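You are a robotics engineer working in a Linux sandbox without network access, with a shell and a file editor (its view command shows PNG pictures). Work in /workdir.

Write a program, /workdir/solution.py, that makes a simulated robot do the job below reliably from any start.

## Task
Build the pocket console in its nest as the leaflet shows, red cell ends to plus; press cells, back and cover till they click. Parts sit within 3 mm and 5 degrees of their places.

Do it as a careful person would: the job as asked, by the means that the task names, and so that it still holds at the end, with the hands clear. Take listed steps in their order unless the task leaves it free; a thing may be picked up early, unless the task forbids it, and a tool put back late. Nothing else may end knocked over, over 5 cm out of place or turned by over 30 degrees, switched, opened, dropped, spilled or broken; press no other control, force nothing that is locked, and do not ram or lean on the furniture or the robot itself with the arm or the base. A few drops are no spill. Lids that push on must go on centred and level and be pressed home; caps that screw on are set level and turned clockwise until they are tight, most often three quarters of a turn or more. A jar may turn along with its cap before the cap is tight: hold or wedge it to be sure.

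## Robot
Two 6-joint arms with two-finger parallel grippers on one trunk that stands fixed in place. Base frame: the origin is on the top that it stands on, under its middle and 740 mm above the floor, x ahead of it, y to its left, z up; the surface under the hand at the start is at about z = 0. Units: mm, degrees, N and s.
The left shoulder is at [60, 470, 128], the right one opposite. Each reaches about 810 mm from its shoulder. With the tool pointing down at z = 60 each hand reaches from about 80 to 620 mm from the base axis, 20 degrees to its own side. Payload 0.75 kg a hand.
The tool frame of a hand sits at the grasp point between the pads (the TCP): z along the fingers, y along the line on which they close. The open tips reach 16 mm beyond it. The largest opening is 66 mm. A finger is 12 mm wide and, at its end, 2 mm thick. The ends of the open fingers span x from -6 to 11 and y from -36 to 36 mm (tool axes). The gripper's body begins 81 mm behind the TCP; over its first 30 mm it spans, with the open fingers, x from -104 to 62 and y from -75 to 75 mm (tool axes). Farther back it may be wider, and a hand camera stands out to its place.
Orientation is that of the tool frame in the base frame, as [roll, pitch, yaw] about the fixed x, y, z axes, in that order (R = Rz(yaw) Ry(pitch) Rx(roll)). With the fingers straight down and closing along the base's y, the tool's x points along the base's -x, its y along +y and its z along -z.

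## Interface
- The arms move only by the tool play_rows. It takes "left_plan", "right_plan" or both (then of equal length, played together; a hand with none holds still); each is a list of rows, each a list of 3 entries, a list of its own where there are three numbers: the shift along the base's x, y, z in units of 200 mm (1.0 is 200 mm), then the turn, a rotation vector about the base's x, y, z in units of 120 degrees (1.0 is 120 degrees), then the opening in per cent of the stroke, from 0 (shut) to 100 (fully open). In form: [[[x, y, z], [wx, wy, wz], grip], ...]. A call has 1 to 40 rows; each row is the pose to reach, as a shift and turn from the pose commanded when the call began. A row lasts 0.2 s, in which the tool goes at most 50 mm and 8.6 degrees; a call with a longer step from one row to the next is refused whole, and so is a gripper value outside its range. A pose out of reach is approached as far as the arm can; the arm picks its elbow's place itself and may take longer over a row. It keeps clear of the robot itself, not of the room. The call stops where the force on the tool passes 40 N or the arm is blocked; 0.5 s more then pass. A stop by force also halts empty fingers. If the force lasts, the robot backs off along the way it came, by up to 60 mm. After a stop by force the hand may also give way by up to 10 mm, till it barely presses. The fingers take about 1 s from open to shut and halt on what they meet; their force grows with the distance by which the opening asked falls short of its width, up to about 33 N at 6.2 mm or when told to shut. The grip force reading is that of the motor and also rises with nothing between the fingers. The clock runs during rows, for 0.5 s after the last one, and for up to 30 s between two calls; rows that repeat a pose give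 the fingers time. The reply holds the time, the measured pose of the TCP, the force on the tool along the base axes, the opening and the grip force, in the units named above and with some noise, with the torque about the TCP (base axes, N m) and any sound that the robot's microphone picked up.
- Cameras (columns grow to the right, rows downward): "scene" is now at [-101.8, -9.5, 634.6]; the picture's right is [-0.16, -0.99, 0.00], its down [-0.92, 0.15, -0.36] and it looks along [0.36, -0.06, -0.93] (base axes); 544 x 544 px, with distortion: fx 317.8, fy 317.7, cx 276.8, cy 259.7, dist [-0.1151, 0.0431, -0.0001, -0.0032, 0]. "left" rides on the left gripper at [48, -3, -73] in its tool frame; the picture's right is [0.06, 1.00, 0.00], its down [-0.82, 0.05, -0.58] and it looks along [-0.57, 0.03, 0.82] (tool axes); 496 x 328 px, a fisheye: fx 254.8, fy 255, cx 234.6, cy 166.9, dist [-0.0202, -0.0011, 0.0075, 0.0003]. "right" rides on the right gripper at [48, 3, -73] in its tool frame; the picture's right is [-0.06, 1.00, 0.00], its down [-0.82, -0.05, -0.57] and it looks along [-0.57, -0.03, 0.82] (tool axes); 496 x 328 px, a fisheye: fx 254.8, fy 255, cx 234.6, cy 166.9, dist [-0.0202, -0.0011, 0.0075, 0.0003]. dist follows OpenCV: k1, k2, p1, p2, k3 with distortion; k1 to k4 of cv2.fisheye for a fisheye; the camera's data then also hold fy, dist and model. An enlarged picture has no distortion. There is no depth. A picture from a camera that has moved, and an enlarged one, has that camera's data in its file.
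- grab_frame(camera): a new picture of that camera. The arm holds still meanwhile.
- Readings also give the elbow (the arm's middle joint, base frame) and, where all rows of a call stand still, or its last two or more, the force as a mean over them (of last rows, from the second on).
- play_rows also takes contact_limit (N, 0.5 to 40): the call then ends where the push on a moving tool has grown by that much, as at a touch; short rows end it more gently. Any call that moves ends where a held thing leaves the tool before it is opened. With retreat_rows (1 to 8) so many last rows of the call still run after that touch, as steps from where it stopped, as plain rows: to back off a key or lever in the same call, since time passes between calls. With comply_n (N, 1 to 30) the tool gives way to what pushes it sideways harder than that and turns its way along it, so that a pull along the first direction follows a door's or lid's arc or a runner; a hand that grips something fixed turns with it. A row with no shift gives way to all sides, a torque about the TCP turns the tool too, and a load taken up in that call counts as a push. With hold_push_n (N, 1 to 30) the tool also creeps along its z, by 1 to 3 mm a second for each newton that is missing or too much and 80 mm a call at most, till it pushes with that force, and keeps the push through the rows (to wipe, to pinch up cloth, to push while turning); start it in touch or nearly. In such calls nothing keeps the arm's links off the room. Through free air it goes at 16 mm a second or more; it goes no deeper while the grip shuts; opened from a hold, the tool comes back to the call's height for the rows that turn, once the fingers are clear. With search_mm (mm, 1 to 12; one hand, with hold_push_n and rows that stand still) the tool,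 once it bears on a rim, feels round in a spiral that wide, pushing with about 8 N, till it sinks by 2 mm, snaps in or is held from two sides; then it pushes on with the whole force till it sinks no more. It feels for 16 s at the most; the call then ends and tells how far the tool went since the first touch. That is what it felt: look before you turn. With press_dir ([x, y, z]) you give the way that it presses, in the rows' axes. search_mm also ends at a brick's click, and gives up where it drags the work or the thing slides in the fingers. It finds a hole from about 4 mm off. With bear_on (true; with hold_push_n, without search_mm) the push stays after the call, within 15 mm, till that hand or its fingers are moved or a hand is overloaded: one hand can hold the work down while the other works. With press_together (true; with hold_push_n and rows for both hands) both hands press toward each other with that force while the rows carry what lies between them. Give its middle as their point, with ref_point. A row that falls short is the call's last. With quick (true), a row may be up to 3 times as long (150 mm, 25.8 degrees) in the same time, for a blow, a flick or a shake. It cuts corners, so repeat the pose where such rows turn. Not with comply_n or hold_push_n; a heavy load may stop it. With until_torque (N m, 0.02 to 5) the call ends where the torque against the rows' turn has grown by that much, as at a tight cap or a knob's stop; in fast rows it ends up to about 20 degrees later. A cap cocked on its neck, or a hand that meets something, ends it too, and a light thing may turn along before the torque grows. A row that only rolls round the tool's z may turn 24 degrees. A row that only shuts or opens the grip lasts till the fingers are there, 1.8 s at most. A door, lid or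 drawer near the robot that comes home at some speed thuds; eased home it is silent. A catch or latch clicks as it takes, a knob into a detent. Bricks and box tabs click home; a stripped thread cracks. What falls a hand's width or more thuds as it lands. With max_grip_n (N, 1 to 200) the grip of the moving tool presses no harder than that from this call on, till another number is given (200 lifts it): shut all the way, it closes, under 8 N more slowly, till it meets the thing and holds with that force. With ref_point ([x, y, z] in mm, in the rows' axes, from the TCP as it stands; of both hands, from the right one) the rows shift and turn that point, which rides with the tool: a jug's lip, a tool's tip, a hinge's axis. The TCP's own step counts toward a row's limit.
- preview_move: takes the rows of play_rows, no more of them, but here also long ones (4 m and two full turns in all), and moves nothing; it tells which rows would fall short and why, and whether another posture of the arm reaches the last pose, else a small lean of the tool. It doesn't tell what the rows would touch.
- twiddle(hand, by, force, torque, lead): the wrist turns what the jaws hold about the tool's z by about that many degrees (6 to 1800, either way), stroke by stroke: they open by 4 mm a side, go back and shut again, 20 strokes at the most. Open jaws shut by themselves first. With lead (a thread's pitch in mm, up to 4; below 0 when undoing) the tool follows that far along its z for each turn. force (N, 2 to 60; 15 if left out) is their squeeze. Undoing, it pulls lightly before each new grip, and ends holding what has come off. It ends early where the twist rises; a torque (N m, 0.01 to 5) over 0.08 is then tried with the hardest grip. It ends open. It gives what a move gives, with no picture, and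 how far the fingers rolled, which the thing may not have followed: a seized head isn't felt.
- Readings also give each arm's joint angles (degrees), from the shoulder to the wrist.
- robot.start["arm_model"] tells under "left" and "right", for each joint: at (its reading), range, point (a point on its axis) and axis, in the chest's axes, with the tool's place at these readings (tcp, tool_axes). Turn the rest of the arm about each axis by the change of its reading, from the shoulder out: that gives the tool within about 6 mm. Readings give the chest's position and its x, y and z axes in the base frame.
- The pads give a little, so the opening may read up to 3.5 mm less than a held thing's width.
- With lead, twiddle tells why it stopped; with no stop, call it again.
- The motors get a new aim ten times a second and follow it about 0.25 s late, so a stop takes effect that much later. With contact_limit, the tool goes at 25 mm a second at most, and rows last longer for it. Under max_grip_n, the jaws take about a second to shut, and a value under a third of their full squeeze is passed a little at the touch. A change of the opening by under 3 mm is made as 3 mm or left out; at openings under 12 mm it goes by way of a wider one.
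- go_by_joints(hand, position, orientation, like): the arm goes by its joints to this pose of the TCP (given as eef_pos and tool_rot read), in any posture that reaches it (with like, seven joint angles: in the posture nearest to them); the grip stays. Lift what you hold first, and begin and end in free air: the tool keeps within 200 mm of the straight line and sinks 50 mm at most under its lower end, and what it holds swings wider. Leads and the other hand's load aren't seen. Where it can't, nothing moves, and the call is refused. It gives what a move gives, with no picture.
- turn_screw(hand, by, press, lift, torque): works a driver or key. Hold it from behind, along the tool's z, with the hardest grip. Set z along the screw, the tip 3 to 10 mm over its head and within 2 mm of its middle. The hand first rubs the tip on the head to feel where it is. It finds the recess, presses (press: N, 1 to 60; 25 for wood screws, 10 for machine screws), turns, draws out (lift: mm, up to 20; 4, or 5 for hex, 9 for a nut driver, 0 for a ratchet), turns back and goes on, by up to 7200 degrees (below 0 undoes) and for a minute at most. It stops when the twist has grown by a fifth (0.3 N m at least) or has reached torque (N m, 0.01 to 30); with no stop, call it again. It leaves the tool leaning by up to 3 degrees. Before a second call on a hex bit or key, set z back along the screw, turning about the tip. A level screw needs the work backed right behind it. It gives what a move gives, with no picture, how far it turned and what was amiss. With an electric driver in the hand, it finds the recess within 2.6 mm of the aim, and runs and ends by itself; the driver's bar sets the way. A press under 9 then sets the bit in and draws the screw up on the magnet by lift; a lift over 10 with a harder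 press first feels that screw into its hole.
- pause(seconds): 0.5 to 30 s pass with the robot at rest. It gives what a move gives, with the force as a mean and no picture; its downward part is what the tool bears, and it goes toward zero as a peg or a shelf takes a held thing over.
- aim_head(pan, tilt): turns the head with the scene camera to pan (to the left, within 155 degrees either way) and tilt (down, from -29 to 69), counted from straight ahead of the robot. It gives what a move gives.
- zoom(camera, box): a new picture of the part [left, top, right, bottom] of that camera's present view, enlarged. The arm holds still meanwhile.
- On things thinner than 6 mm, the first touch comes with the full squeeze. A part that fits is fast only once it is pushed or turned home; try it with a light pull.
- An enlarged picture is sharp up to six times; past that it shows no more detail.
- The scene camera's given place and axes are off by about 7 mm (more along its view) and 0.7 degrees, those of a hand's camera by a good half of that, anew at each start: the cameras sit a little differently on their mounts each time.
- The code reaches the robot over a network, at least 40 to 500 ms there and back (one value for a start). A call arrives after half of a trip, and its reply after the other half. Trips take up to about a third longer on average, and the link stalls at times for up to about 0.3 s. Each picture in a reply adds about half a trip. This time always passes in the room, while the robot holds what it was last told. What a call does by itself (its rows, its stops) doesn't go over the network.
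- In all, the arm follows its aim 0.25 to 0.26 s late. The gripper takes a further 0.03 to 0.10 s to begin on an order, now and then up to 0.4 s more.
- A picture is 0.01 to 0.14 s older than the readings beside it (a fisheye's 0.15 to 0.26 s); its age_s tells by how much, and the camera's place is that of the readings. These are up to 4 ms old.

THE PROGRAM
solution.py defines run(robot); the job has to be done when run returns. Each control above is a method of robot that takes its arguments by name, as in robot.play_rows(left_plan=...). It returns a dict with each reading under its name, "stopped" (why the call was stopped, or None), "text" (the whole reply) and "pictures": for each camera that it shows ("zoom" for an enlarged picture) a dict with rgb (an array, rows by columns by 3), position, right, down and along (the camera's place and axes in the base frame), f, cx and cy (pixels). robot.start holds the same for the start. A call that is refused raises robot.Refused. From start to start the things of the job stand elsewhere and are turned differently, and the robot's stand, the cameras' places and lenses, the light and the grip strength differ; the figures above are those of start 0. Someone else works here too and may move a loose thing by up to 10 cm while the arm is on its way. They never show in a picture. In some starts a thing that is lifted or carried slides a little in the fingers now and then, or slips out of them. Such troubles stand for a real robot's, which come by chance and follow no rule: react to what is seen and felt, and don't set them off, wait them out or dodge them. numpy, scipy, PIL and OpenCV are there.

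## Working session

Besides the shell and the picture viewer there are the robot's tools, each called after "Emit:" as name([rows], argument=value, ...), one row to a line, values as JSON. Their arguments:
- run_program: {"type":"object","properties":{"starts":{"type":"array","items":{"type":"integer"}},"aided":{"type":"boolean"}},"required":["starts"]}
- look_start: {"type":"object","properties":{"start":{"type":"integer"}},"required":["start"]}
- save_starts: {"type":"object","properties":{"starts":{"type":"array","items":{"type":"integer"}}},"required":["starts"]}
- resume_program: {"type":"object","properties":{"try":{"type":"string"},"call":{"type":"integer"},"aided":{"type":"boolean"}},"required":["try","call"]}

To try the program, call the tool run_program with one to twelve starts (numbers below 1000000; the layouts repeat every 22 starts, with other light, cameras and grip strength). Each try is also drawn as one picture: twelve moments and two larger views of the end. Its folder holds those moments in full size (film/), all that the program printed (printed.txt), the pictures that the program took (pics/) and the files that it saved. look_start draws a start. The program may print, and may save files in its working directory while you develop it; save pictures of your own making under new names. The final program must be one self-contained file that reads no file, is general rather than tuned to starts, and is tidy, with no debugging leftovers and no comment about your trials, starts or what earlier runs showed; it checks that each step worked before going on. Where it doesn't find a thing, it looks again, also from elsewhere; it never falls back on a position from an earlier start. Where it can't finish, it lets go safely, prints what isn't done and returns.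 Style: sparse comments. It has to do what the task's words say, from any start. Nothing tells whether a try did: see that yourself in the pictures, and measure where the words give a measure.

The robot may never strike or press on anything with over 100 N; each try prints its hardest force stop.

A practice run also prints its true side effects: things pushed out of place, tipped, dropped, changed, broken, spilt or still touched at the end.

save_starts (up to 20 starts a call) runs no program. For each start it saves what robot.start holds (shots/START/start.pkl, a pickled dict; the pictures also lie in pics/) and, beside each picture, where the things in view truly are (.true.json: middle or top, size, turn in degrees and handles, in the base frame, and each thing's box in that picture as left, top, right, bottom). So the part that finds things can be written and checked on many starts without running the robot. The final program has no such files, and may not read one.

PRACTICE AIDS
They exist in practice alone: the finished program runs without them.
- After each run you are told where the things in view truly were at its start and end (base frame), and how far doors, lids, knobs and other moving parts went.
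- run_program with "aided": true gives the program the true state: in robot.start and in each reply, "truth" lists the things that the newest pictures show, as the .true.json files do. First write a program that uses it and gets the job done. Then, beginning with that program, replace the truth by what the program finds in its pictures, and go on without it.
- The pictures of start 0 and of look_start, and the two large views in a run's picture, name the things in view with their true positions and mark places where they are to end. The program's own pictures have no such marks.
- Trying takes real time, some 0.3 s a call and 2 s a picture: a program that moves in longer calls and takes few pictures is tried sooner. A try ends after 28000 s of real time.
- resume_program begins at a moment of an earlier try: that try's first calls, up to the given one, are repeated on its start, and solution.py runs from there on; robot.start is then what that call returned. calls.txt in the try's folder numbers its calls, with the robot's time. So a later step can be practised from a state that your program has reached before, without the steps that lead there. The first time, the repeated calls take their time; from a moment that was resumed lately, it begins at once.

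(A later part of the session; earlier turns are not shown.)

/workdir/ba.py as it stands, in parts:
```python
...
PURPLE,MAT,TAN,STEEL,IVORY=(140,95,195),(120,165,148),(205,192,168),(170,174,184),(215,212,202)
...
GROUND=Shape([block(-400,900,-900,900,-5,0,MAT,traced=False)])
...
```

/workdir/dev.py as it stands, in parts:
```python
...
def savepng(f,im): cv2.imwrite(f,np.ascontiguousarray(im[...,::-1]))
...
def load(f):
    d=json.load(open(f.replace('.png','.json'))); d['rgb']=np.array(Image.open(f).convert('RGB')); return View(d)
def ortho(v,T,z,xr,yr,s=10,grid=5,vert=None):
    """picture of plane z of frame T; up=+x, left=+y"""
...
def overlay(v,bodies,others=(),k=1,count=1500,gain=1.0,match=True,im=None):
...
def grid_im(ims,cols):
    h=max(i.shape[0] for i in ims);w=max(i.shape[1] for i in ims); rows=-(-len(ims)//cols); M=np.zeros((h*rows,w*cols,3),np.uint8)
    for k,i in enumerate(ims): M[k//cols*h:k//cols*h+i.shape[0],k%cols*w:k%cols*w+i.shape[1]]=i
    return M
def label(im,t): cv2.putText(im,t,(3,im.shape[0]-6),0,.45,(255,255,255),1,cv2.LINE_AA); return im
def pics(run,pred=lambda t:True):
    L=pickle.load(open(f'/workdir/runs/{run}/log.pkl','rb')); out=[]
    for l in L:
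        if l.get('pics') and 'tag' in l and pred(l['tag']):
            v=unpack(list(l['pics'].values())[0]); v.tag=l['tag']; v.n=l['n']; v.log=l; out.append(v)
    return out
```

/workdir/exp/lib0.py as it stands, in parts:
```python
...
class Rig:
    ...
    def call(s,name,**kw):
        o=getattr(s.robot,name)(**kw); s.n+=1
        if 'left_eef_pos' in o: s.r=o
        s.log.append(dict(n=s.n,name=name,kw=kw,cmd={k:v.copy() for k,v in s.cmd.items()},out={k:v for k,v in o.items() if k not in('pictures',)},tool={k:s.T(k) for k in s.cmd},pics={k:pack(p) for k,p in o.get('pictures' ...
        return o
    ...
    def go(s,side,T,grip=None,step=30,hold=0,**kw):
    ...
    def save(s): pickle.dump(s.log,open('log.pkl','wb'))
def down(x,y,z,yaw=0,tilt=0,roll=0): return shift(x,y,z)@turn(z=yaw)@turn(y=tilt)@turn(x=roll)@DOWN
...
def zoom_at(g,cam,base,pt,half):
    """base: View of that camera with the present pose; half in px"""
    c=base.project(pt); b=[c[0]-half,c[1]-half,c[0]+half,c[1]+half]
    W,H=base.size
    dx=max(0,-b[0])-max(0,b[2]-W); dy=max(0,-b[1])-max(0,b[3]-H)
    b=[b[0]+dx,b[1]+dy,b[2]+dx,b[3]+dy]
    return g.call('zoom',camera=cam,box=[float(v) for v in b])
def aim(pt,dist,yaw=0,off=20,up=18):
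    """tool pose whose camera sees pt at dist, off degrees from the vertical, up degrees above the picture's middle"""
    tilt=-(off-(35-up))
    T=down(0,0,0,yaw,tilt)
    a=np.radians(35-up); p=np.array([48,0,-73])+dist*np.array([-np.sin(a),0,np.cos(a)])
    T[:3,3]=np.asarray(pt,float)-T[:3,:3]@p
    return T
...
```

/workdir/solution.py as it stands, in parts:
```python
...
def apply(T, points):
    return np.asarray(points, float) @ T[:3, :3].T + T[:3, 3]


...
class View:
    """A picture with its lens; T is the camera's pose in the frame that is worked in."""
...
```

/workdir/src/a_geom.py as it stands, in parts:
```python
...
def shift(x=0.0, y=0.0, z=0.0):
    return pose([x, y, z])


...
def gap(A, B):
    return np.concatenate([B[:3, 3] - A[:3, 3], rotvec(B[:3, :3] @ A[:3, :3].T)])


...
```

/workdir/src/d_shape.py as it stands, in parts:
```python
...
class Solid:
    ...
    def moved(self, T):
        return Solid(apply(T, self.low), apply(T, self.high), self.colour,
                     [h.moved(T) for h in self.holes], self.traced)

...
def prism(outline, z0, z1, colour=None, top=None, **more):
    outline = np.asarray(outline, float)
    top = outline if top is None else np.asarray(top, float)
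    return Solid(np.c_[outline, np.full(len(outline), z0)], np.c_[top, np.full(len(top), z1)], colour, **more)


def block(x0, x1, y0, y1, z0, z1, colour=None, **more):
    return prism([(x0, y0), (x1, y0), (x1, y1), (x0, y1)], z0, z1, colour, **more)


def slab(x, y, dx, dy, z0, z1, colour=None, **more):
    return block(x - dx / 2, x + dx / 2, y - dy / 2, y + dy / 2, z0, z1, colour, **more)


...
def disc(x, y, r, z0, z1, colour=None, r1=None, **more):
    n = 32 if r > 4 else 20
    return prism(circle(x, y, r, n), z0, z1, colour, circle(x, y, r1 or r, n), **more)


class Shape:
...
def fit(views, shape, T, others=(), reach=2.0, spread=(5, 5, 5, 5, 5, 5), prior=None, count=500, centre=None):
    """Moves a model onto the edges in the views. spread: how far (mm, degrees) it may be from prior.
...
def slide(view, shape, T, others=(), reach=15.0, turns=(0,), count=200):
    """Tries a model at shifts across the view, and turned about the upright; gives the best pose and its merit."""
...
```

View /workdir/v/a.png

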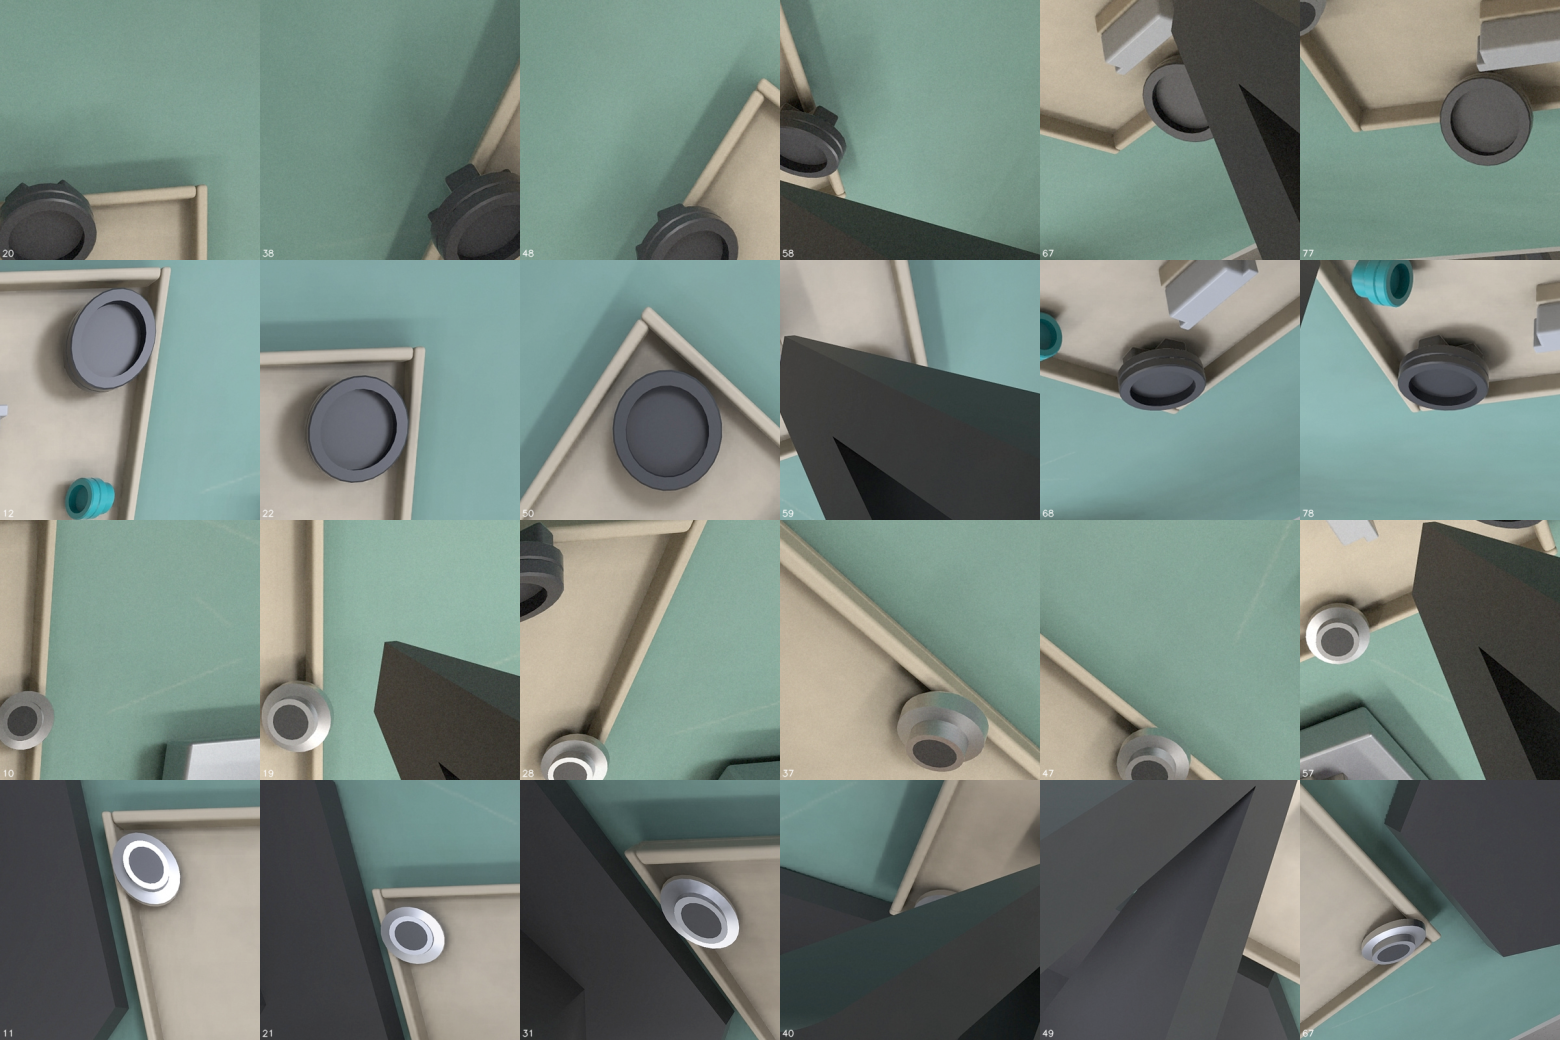

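View /workdir/v/b.png

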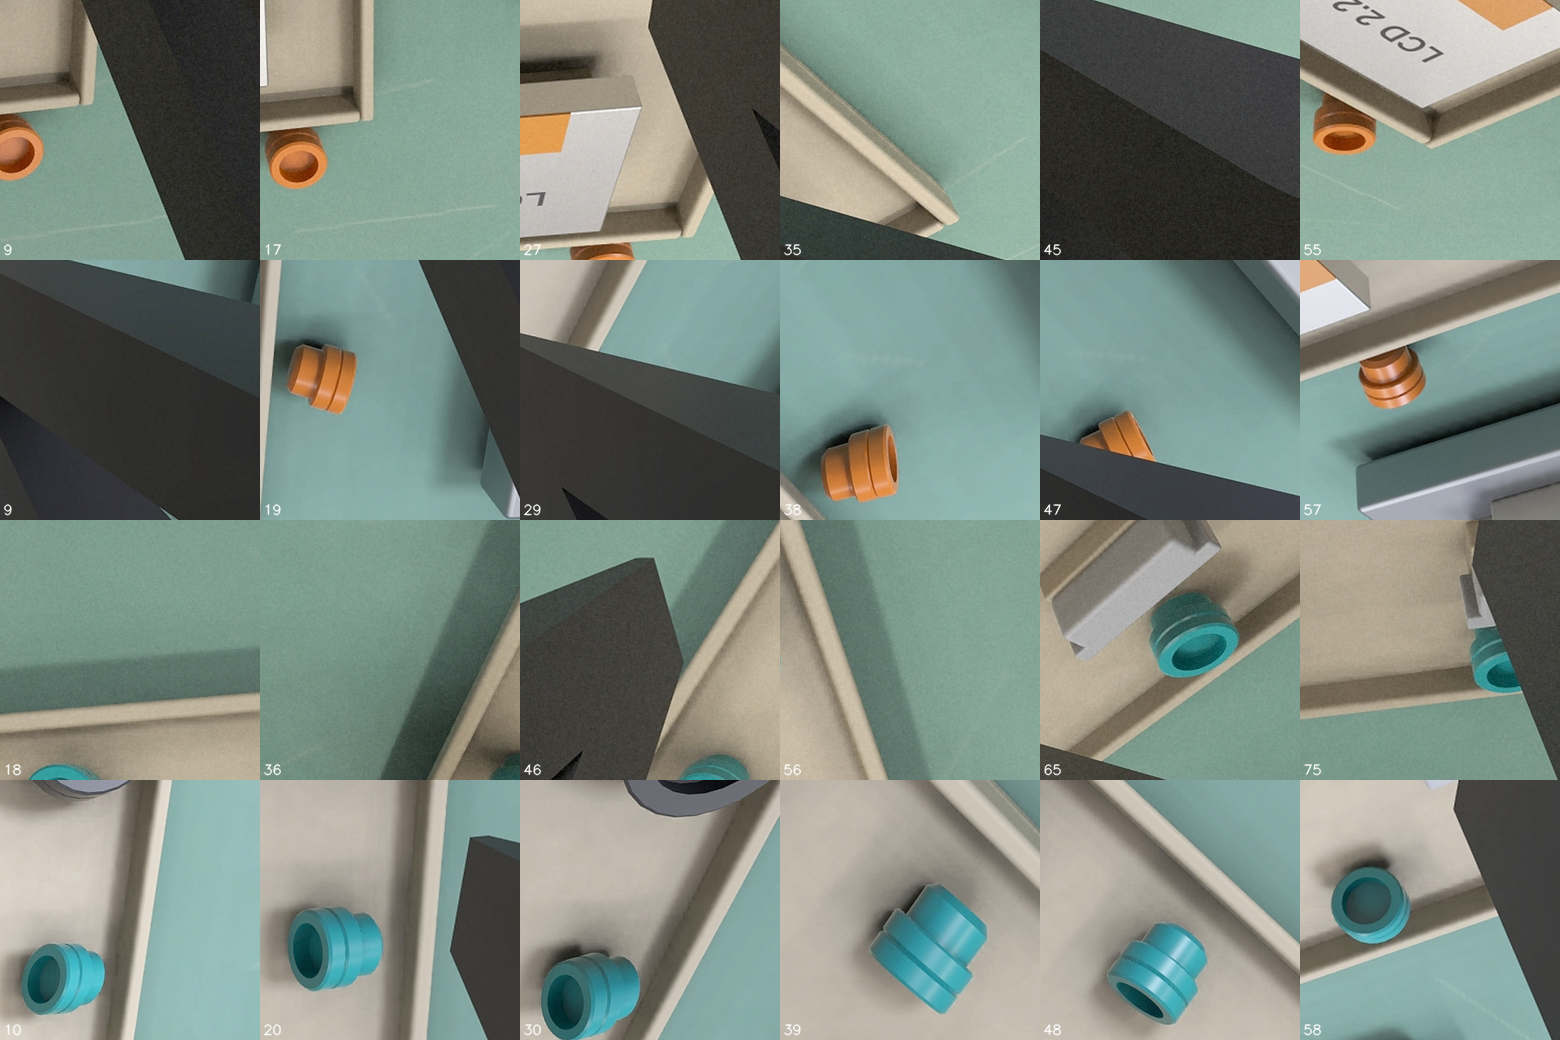

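```bash
cd /workdir && rm -f v/a.png v/b.png && python3 -c "
from dev import *
def crop(v,s=260): 
    im=v.rgb; return label(cv2.resize(np.clip(255*(im/255.)**.9,0,255).astype(np.uint8),(s,s),interpolation=cv2.INTER_AREA),str(v.n))
ims=[]
for n in ['shoulder keycap','oval contact pad','round contact pad','screen module']:
  for r in ['010_start17']:
    V=pics(r,lambda t:t[2]==n); V=V[:1]+V[-5:]; ims+=[crop(v) for v in V]+[np.zeros((260,260,3),np.uint8)]*(6-len(V))
savepng('v/a.png',grid_im(ims,6))
V=pics('010_start17',lambda t:t[2]=='wide' and t[1]=='board')
print(len(V))
savepng('v/b.png',grid_im([label(v.rgb.copy(),str(v.n)) for v in V],3))
"
```

```text
7
```

View /workdir/v/a.png

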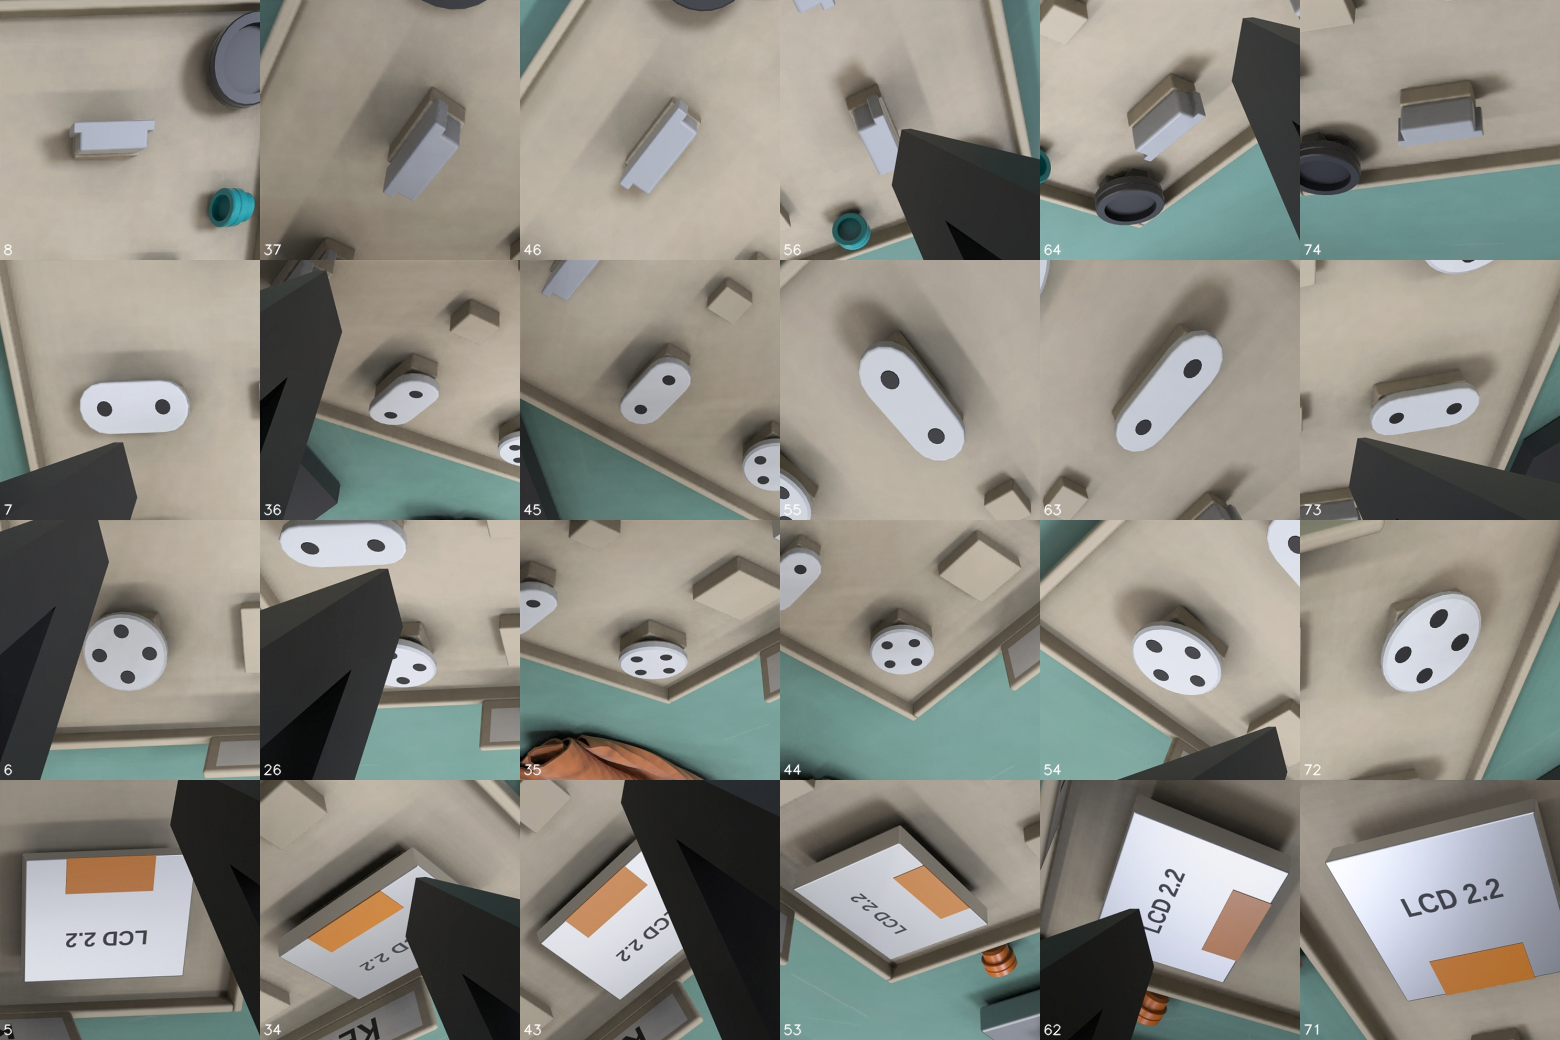

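View /workdir/v/b.png

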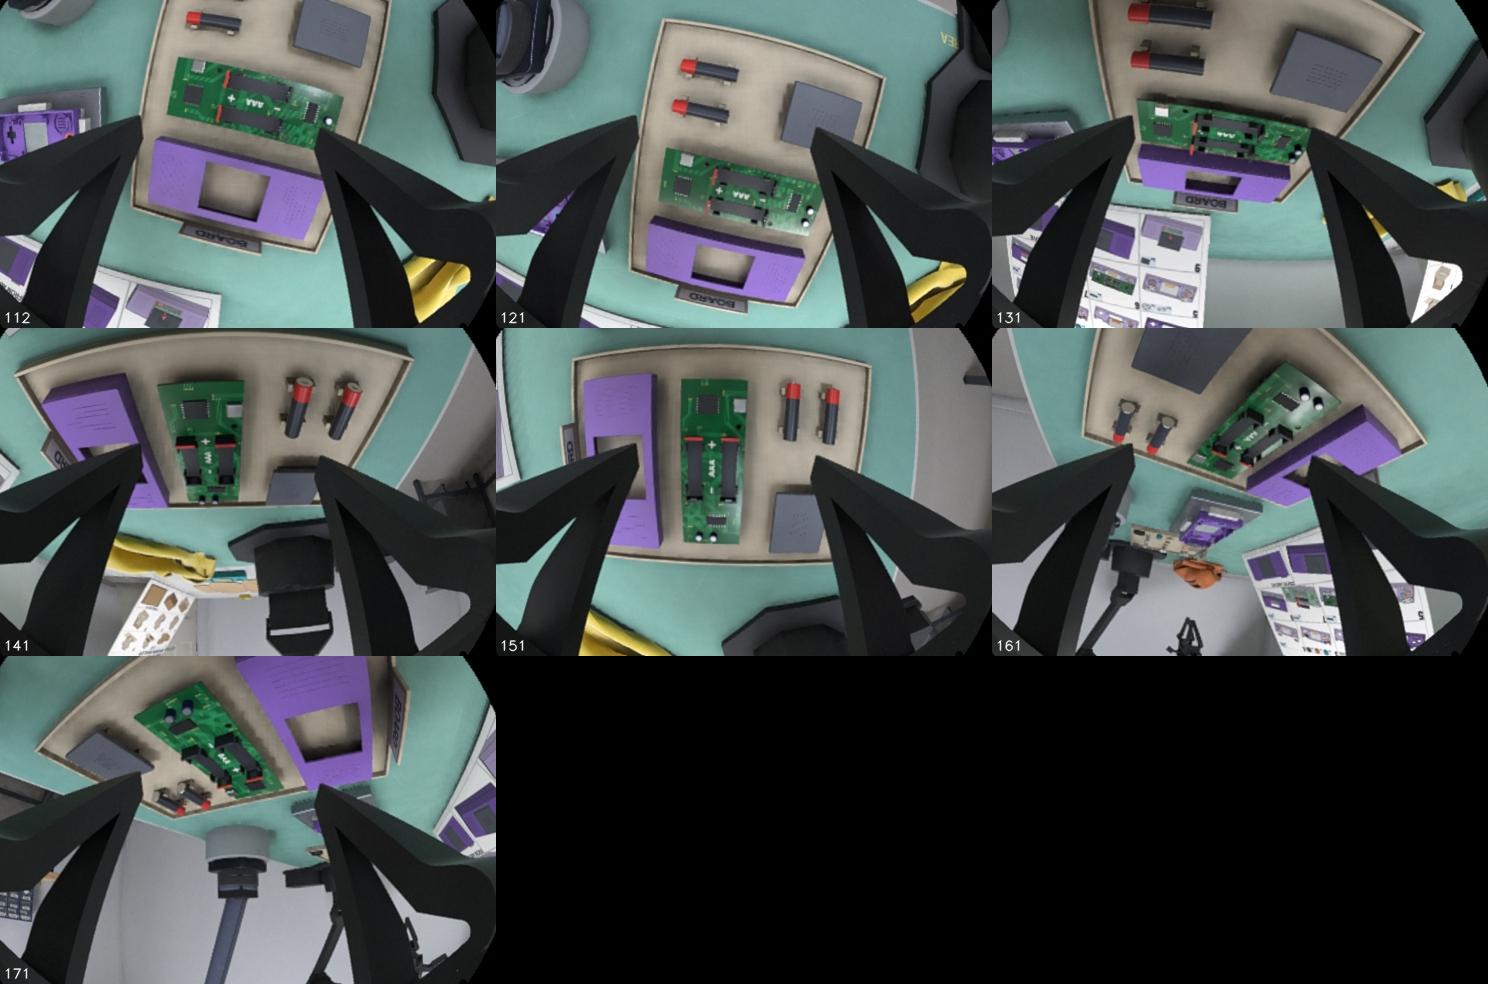

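```bash
cd /workdir && rm -f v/a.png v/b.png && python3 -c "
from dev import *
for t in json.load(open(glob.glob('shots/17/pics/*scene.true.json')[0])): print({k:v for k,v in t.items() if k!='box'})
def crop(v,s=390): 
    im=v.rgb; return label(cv2.resize(np.clip(255*(im/255.)**.75,0,255).astype(np.uint8),(s,s),interpolation=cv2.INTER_AREA),str(v.n))
ims=[]
V=pics('010_start17',lambda t:t[2][:5]=='board')
print([ (v.n,v.tag[2]) for v in V])
ims=[crop(v) for v in V if v.n in (113,114,115,142,143,144,152,153,154,162,163,173)]
savepng('v/a.png',grid_im(ims,4))
"
```

```text
Traceback (most recent call last):
  File "<string>", line 3, in <module>
    for t in json.load(open(glob.glob('shots/17/pics/*scene.true.json')[0])): print({k:v for k,v in t.items() if k!='box'})
                                                                                                    ^^^^^^^
AttributeError: 'str' object has no attribute 'items'
```

View /workdir/v/a.png

```text
The path /workdir/v/a.png does not exist. Please provide a valid path.
```

```bash
cd /workdir && rm -f v/a.png v/b.png && python3 -c "
from dev import *
L=pickle.load(open('runs/010_start17/log.pkl','rb'))
J=json.load(open(glob.glob('shots/17/pics/*scene.true.json')[0])); print(J.keys())
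for k,v in J.items():
    if isinstance(v,list):
        for t in v: print({a:b for a,b in t.items() if a!='box'})
    else: print(k,v)
def crop(v,s=390): 
    im=v.rgb; return label(cv2.resize(np.clip(255*(im/255.)**.75,0,255).astype(np.uint8),(s,s),interpolation=cv2.INTER_AREA),str(v.n))
ims=[]
V=pics('010_start17',lambda t:t[2][:5]=='board')
ims=[crop(v) for v in V if v.n in (113,114,115,142,143,144,152,153,154,162,163,173)]
savepng('v/a.png',grid_im(ims,4))
"
```

```text
dict_keys(['time_s', 'things'])
time_s 0.0
{'name': 'screen module', 'centre': [192.0, -219.0, 14.0], 'size': [50.0, 40.0, 7.0], 'yaw': -90.0, 'tilt': 0, 'foot_top_z': [10.0, 17.0]}
{'name': 'small speaker', 'centre': [65.0, -349.0, 11.0], 'size': [18.0, 18.0, 8.0], 'yaw': -17.0, 'tilt': 24, 'foot_top_z': [3.0, 19.0]}
{'name': 'cross keycap', 'centre': [69.0, -187.0, 10.0], 'size': [25.0, 25.0, 11.0], 'yaw': 8.0, 'tilt': 0, 'foot_top_z': [4.0, 15.0]}
{'name': 'round orange keycap', 'centre': [188.0, -159.0, 6.0], 'size': [13.0, 13.0, 11.0], 'yaw': -12.0, 'tilt': 71, 'foot_top_z': [-2.0, 14.0]}
{'name': 'round teal keycap', 'centre': [112.0, -186.0, 10.0], 'size': [13.0, 13.0, 11.0], 'yaw': -180.0, 'tilt': 71, 'foot_top_z': [2.0, 18.0]}
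{'name': 'shoulder keycap', 'centre': [90.0, -231.0, 15.0], 'size': [26.0, 8.0, 9.0], 'yaw': -90.0, 'tilt': 0, 'foot_top_z': [10.0, 19.0]}
{'name': 'shoulder keycap', 'centre': [90.0, -295.0, 15.0], 'size': [26.0, 8.0, 9.0], 'yaw': -90.0, 'tilt': 0, 'foot_top_z': [10.0, 19.0]}
{'name': 'round contact pad', 'centre': [194.0, -325.0, 13.0], 'size': [24.0, 24.0, 6.0], 'yaw': -90.0, 'tilt': 0, 'foot_top_z': [10.0, 16.0]}
{'name': 'oval contact pad', 'centre': [138.0, -323.0, 13.0], 'size': [32.0, 15.0, 6.0], 'yaw': -90.0, 'tilt': 0, 'foot_top_z': [10.0, 16.0]}
{'name': 'console main board', 'centre': [134.0, 199.0, 20.0], 'size': [134.0, 48.0, 11.0], 'yaw': -100.0, 'tilt': 0, 'foot_top_z': [14.0, 25.0]}
{'name': 'small cell', 'centre': [69.0, 163.0, 14.0], 'size': [44.0, 10.0, 10.0], 'yaw': -100.0, 'tilt': 0, 'foot_top_z': [9.0, 19.0]}
{'name': 'small cell', 'centre': [38.0, 168.0, 14.0], 'size': [44.0, 10.0, 10.0], 'yaw': -100.0, 'tilt': 0, 'foot_top_z': [9.0, 19.0]}
{'name': 'console back', 'centre': [207.0, 186.0, 12.0], 'size': [144.0, 58.0, 17.0], 'yaw': -100.0, 'tilt': 0, 'foot_top_z': [4.0, 21.0]}
{'name': 'battery cover', 'centre': [69.0, 256.0, 15.0], 'size': [57.0, 47.0, 7.0], 'yaw': -100.0, 'tilt': 0, 'foot_top_z': [12.0, 19.0]}
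{'name': 'pocket console leaflet', 'centre': [429.0, -36.0, 133.0], 'size': [420.0, 193.0, 265.0], 'yaw': -93.0, 'tilt': 0, 'foot_top_z': [0.0, 265.0]}
{'name': 'console face', 'centre': [170.0, -30.0, 29.0], 'size': [144.0, 58.0, 17.0], 'yaw': -90.0, 'tilt': 0, 'foot_top_z': [20.0, 37.0]}
```

View /workdir/v/a.png

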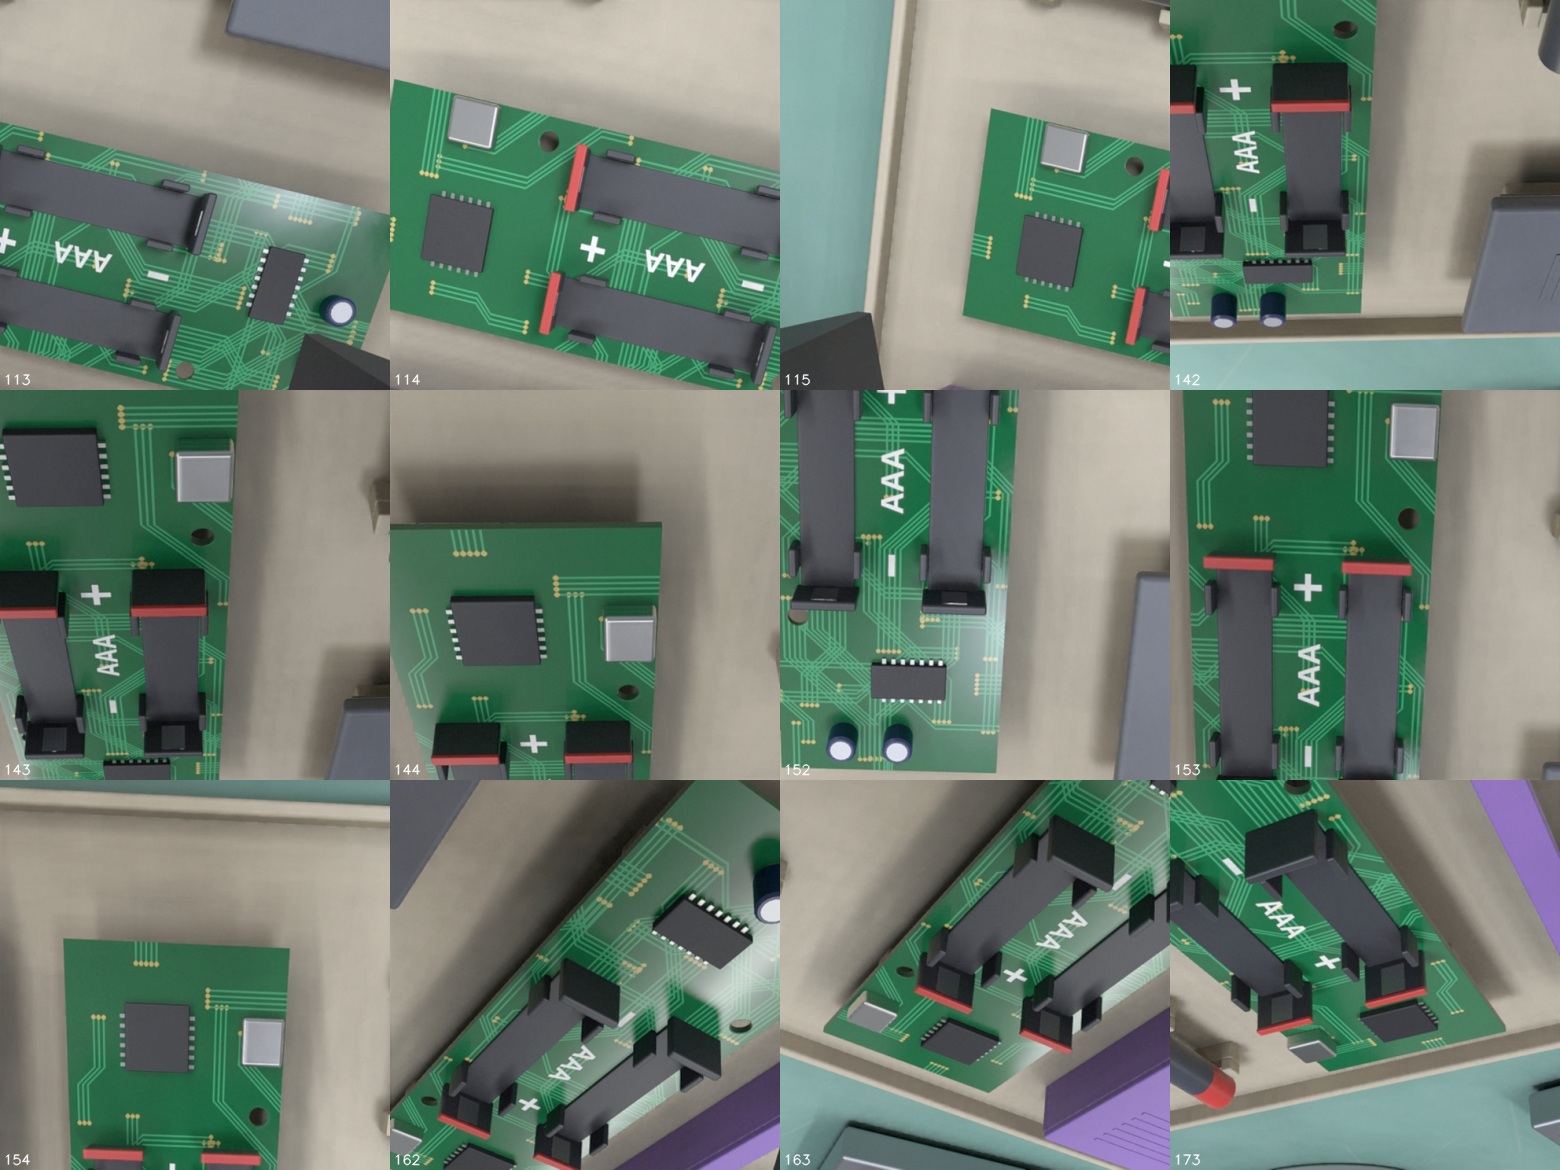

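```bash
cd /workdir && rm -f v/a.png v/b.png && python3 -c "
from dev import *
def crop(v,s=312): 
    im=v.rgb; return label(cv2.resize(np.clip(255*(im/255.)**.75,0,255).astype(np.uint8),(s,s),interpolation=cv2.INTER_AREA),str(v.n))
ims=[]
for n,k in (('cover',5),('cell',5),('back',10)):
  V=pics('010_start17',lambda t:t[2][:4]==n[:4])
  print(n,[v.n for v in V])
  V=V[-k:] if n!='back' else V[:3]+V[-9:-2]
  ims+=[crop(v) for v in V]
savepng('v/a.png',grid_im(ims,5))
"
```

```text
cover [119, 128, 138, 148, 158, 168, 178]
cell [129, 139, 149, 159, 169, 179]
back [116, 117, 118, 125, 126, 127, 135, 136, 137, 145, 146, 147, 155, 156, 157, 165, 166, 167, 175, 176, 177]
```

View /workdir/v/a.png

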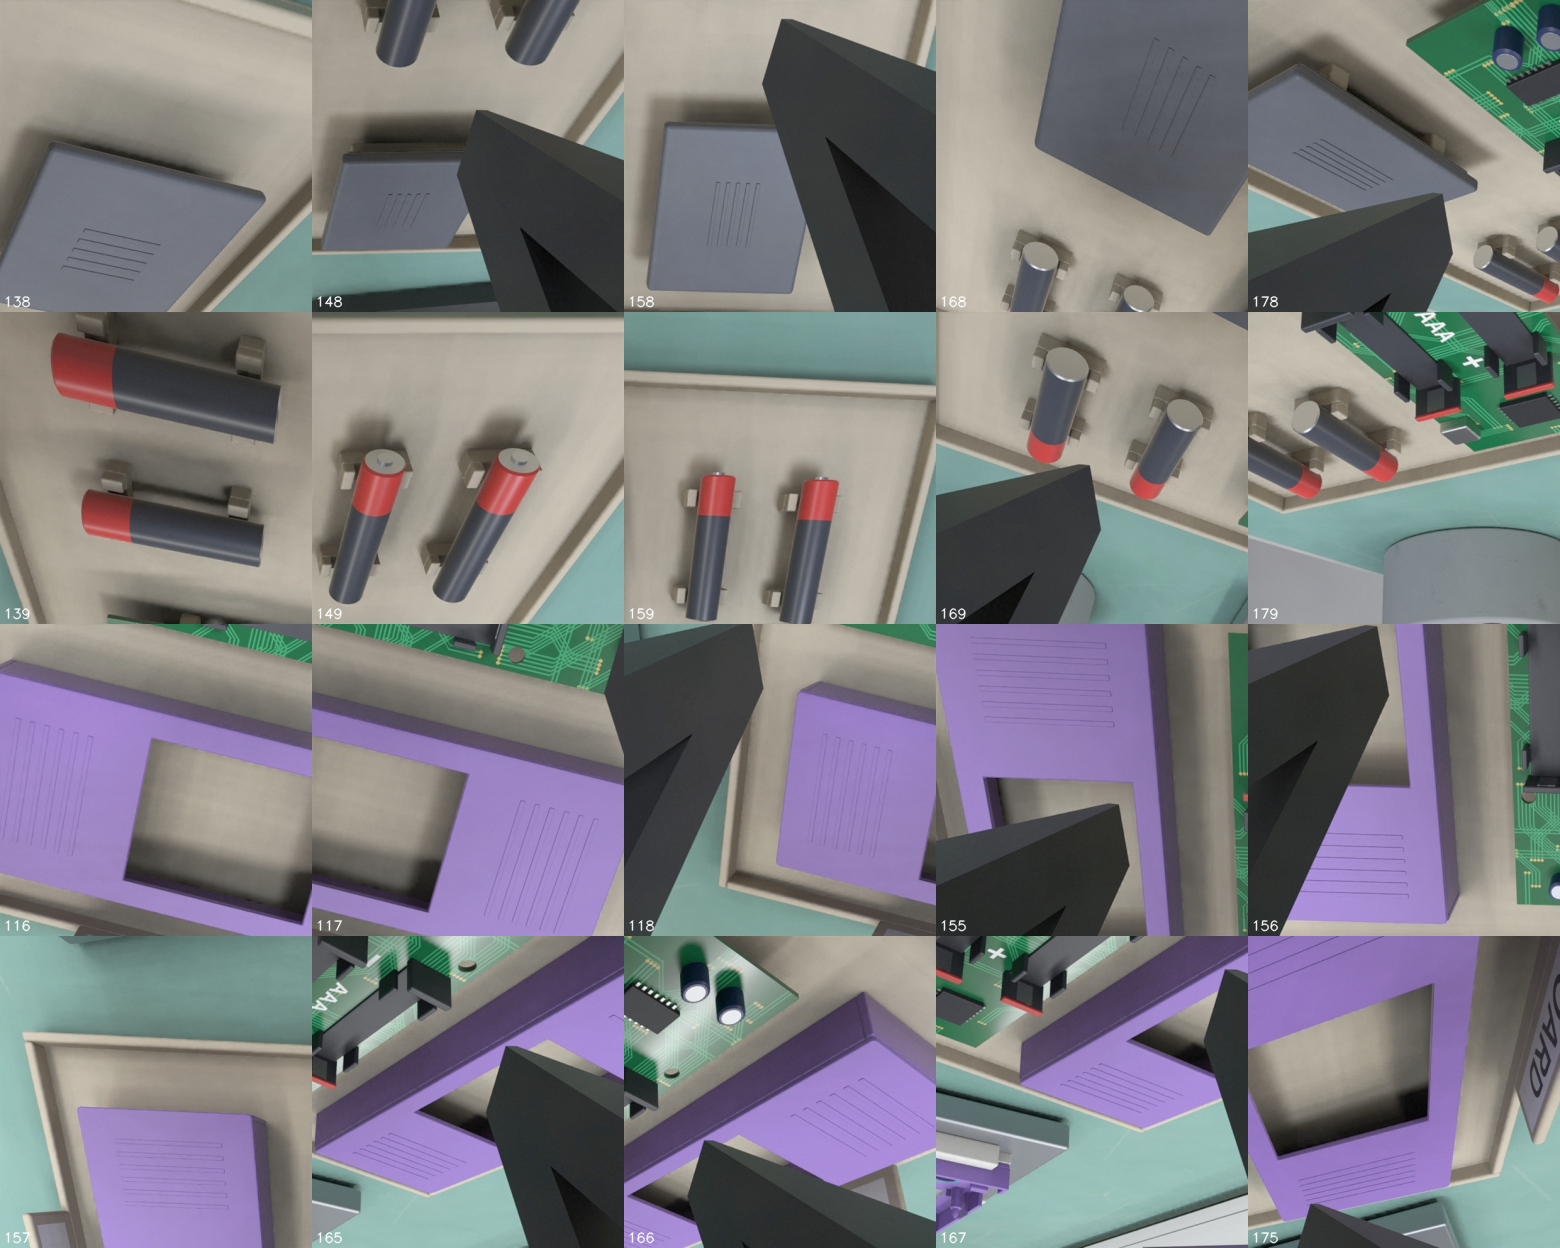

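```bash
cd /workdir && cat > m_keys.py <<'EOF'
from ba import *
WHITE,GREY,DARK=(215,217,222),(160,163,170),(62,62,68)
def oval(L,r,n=16):
    a=(np.arange(n+1)/n)*np.pi
    h=np.c_[np.cos(a)*r,np.sin(a)*r+L]
    return np.vstack([h,-h])
def screen(p): return [slab(0,0,2*p.s_x,2*p.s_y,0,p.s_z,(120,115,108)),slab(0,0,2*p.s_x,2*p.s_y,p.s_z-.05,p.s_z+.02,(215,218,228),traced=False),block(-p.s_x,p.s_tx,-p.s_ty,p.s_ty,p.s_z,p.s_z+.08,(220,140,70))]
def rpad(p): return [disc(0,0,p.r_r,p.r_z0,p.r_z1,WHITE),disc(0,0,8.5,0,p.r_z0,WHITE,traced=False)]+[disc(x*p.r_d,y*p.r_d,p.r_dr,p.r_z1,p.r_z1+.1,DARK) for x,y in((1,0),(0,1),(-1,0),(0,-1))]
def opad(p): return [prism(oval(p.o_l,p.o_r),p.o_z0,p.o_z1,WHITE)]+[s for y in(-1,1) for s in(disc(0,y*p.o_d,p.o_dr,p.o_z1,p.o_z1+.1,DARK),disc(0,y*p.o_d,3.5,0,p.o_z0,WHITE,traced=False))]
def shoulder(p): return [block(p.h_x1,p.h_x2,-p.h_y,p.h_y,0,p.h_z,GREY),block(p.h_x0,p.h_x1,-p.h_f,p.h_f,0,p.h_z,GREY)]
def rim(x0,x1,y0,y1,t,fz,z): return [block(x0,x1,y0,y1,0,fz,TAN),block(x0,x0+t,y0,y1,fz,z,TAN),block(x1-t,x1,y0,y1,fz,z,TAN),block(x0+t,x1-t,y0,y0+t,fz,z,TAN),block(x0+t,x1-t,y1-t,y1,fz,z,TAN)]
P=dict(s_x=20,s_y=25,s_z=7,s_tx=-8,s_ty=13,r_r=12,r_z0=4,r_z1=6,r_d=7,r_dr=2.2,o_l=8.5,o_r=7.5,o_z0=4,o_z1=6,o_d=8.5,o_dr=2.2,h_x0=-4,h_x1=-1.5,h_x2=4,h_y=11,h_f=13,h_z=9,
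 x0=-85,x1=85,y0=-95,y1=95,t=3,rz=11,fz=4,pz=10,scx=52,scy=46,rpx=54,rpy=-60,opx=-2,opy=-58,h1x=-50,h1y=34,h2x=-50,h2y=-30,
 p1x=54,p1y=-14,p1w=17,p2x=-2,p2y=58,p2w=12,p3x=-2,p3y=20,p3w=8.5,p4x=-2,p4y=-12,p4w=8.5,hwx=8,hwy=22,rw=14,owx=10,owy=22)
def tray(p,loaded=True):
    S=rim(p.x0,p.x1,p.y0,p.y1,p.t,p.fz,p.rz)
    for x,y,a,b in((p.p1x,p.p1y,p.p1w,p.p1w),(p.p2x,p.p2y,p.p2w,p.p2w),(p.p3x,p.p3y,p.p3w,p.p3w),(p.p4x,p.p4y,p.p4w,p.p4w),(p.h1x,p.h1y,p.hwx,p.hwy),(p.h2x,p.h2y,p.hwx,p.hwy),(p.rpx,p.rpy,p.rw,p.rw),(p.opx,p.opy,p.owx,p.owy)):
        S.append(slab(x,y,a,b,p.fz,p.pz,TAN))
    for f,x,y in((screen,p.scx,p.scy),(rpad,p.rpx,p.rpy),(opad,p.opx,p.opy),(shoulder,p.h1x,p.h1y),(shoulder,p.h2x,p.h2y)):
        S+=[s.moved(shift(x,y,p.pz)) for s in f(p)]
    return Shape(S)
G=[(GROUND,np.eye(4))]
if __name__=='__main__':
    sh=tray(NS(**P)); ims=[]
    V=pics('010_start17',lambda t:t[2]=='wide' and t[1]=='keys')
    for v in V[:2]:
        T,m=slide(v,sh,shift(140,-265,0),G,35,(-6,-3,0,3,6)); F=fit([v],sh,T,G,reach=6,spread=(15,15,15,5,5,5)); print(m,F.score,gap(shift(140,-265,0),F.T))
        ims.append(overlay(v,[(sh,F.T)],G,k=1.5))
    ims2=[ortho(V[1],F.T,10,(-100,110),(-110,110),s=3.3,grid=10)]
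    savepng('v/a.png',grid_im([np.vstack(ims)]+ims2,2))
EOF
rm -f v/a.png; python3 m_keys.py
```

```text
0.4008522995592768 0.5741114589396764 [ 1.68 -3.56 -3.77 -1.54  0.35 -1.33]
0.41455367009308375 0.43941180071666586 [-2.48 -6.77  1.45  2.48 -1.26 -1.74]
```

View /workdir/v/a.png

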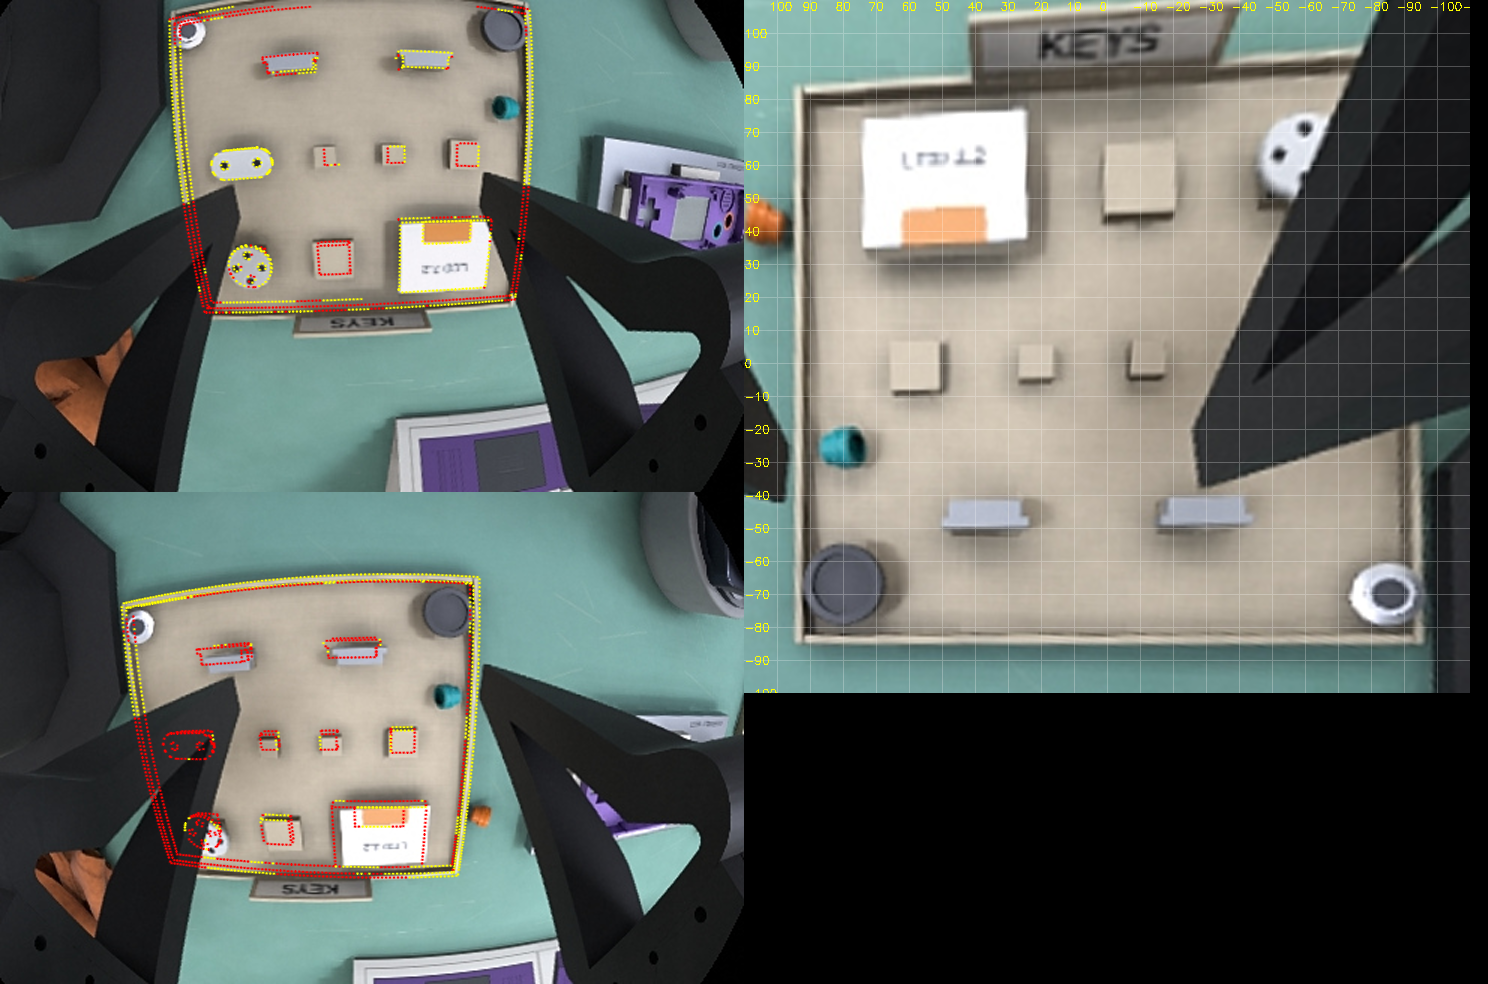

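```bash
cd /workdir && cat > exp/e6.py <<'EOF'
def run(robot):
    g=Rig(robot)
    g.go('left',down(230,250,220)); g.go('right',down(200,-130,130),hold=3)
    def own(side,tag):
        b=View(g.call('grab_frame',camera=side)['pictures'][side]); g.log[-1]['tag']=(side,tag,'wide')
        w=g.r[side+'_grip_width']; T=g.T(side)
        for s in ((-1,1) if w>12 else (0,)):
            zoom_at(g,side,b,apply(T,[0,s*(w/2+3),5]),45); g.log[-1]['tag']=(side,tag,s)
        zoom_at(g,side,b,apply(T,[0,0,-10]),120); g.log[-1]['tag']=(side,tag,'mid')
    def other(tag):
        b=View(g.call('grab_frame',camera='left')['pictures']['left']); g.log[-1]['tag']=('left',tag,'wide')
        zoom_at(g,'left',b,apply(g.T('right'),[0,0,-5]),50); g.log[-1]['tag']=('left',tag,'tips')
        zoom_at(g,'left',b,apply(g.T('right'),[0,0,-50]),130); g.log[-1]['tag']=('left',tag,'body')
    g.go('left',down(200,150,200,-90)); g.go('left',aim([200,-130,125],205,-90,75,up=14),hold=3)
    for grip in (100,75,50,30,15,0):
        g.go('right',g.cmd['right'],grip,hold=6); own('right','own')
        if grip in (50,0): other('other')
    g.go('right',g.cmd['right'],40,hold=6)
    for yaw in (-45,0,45,90,135,180):
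        g.go('right',down(200,-130,130,yaw),hold=3); other('other')
    g.go('right',down(200,-130,130,90)); g.go('right',down(220,-280,200,0))
    g.go('left',down(200,150,200,-90)); g.go('left',down(260,80,120,0))
    for grip in (100,50,15):
        g.go('left',g.cmd['left'],grip,hold=6); own('left','own')
    g.go('left',down(250,300,250))
    g.save()
EOF
cat src/[a-d]_*.py exp/lib0.py exp/e6.py > solution.py
```

```text
(no output)
```

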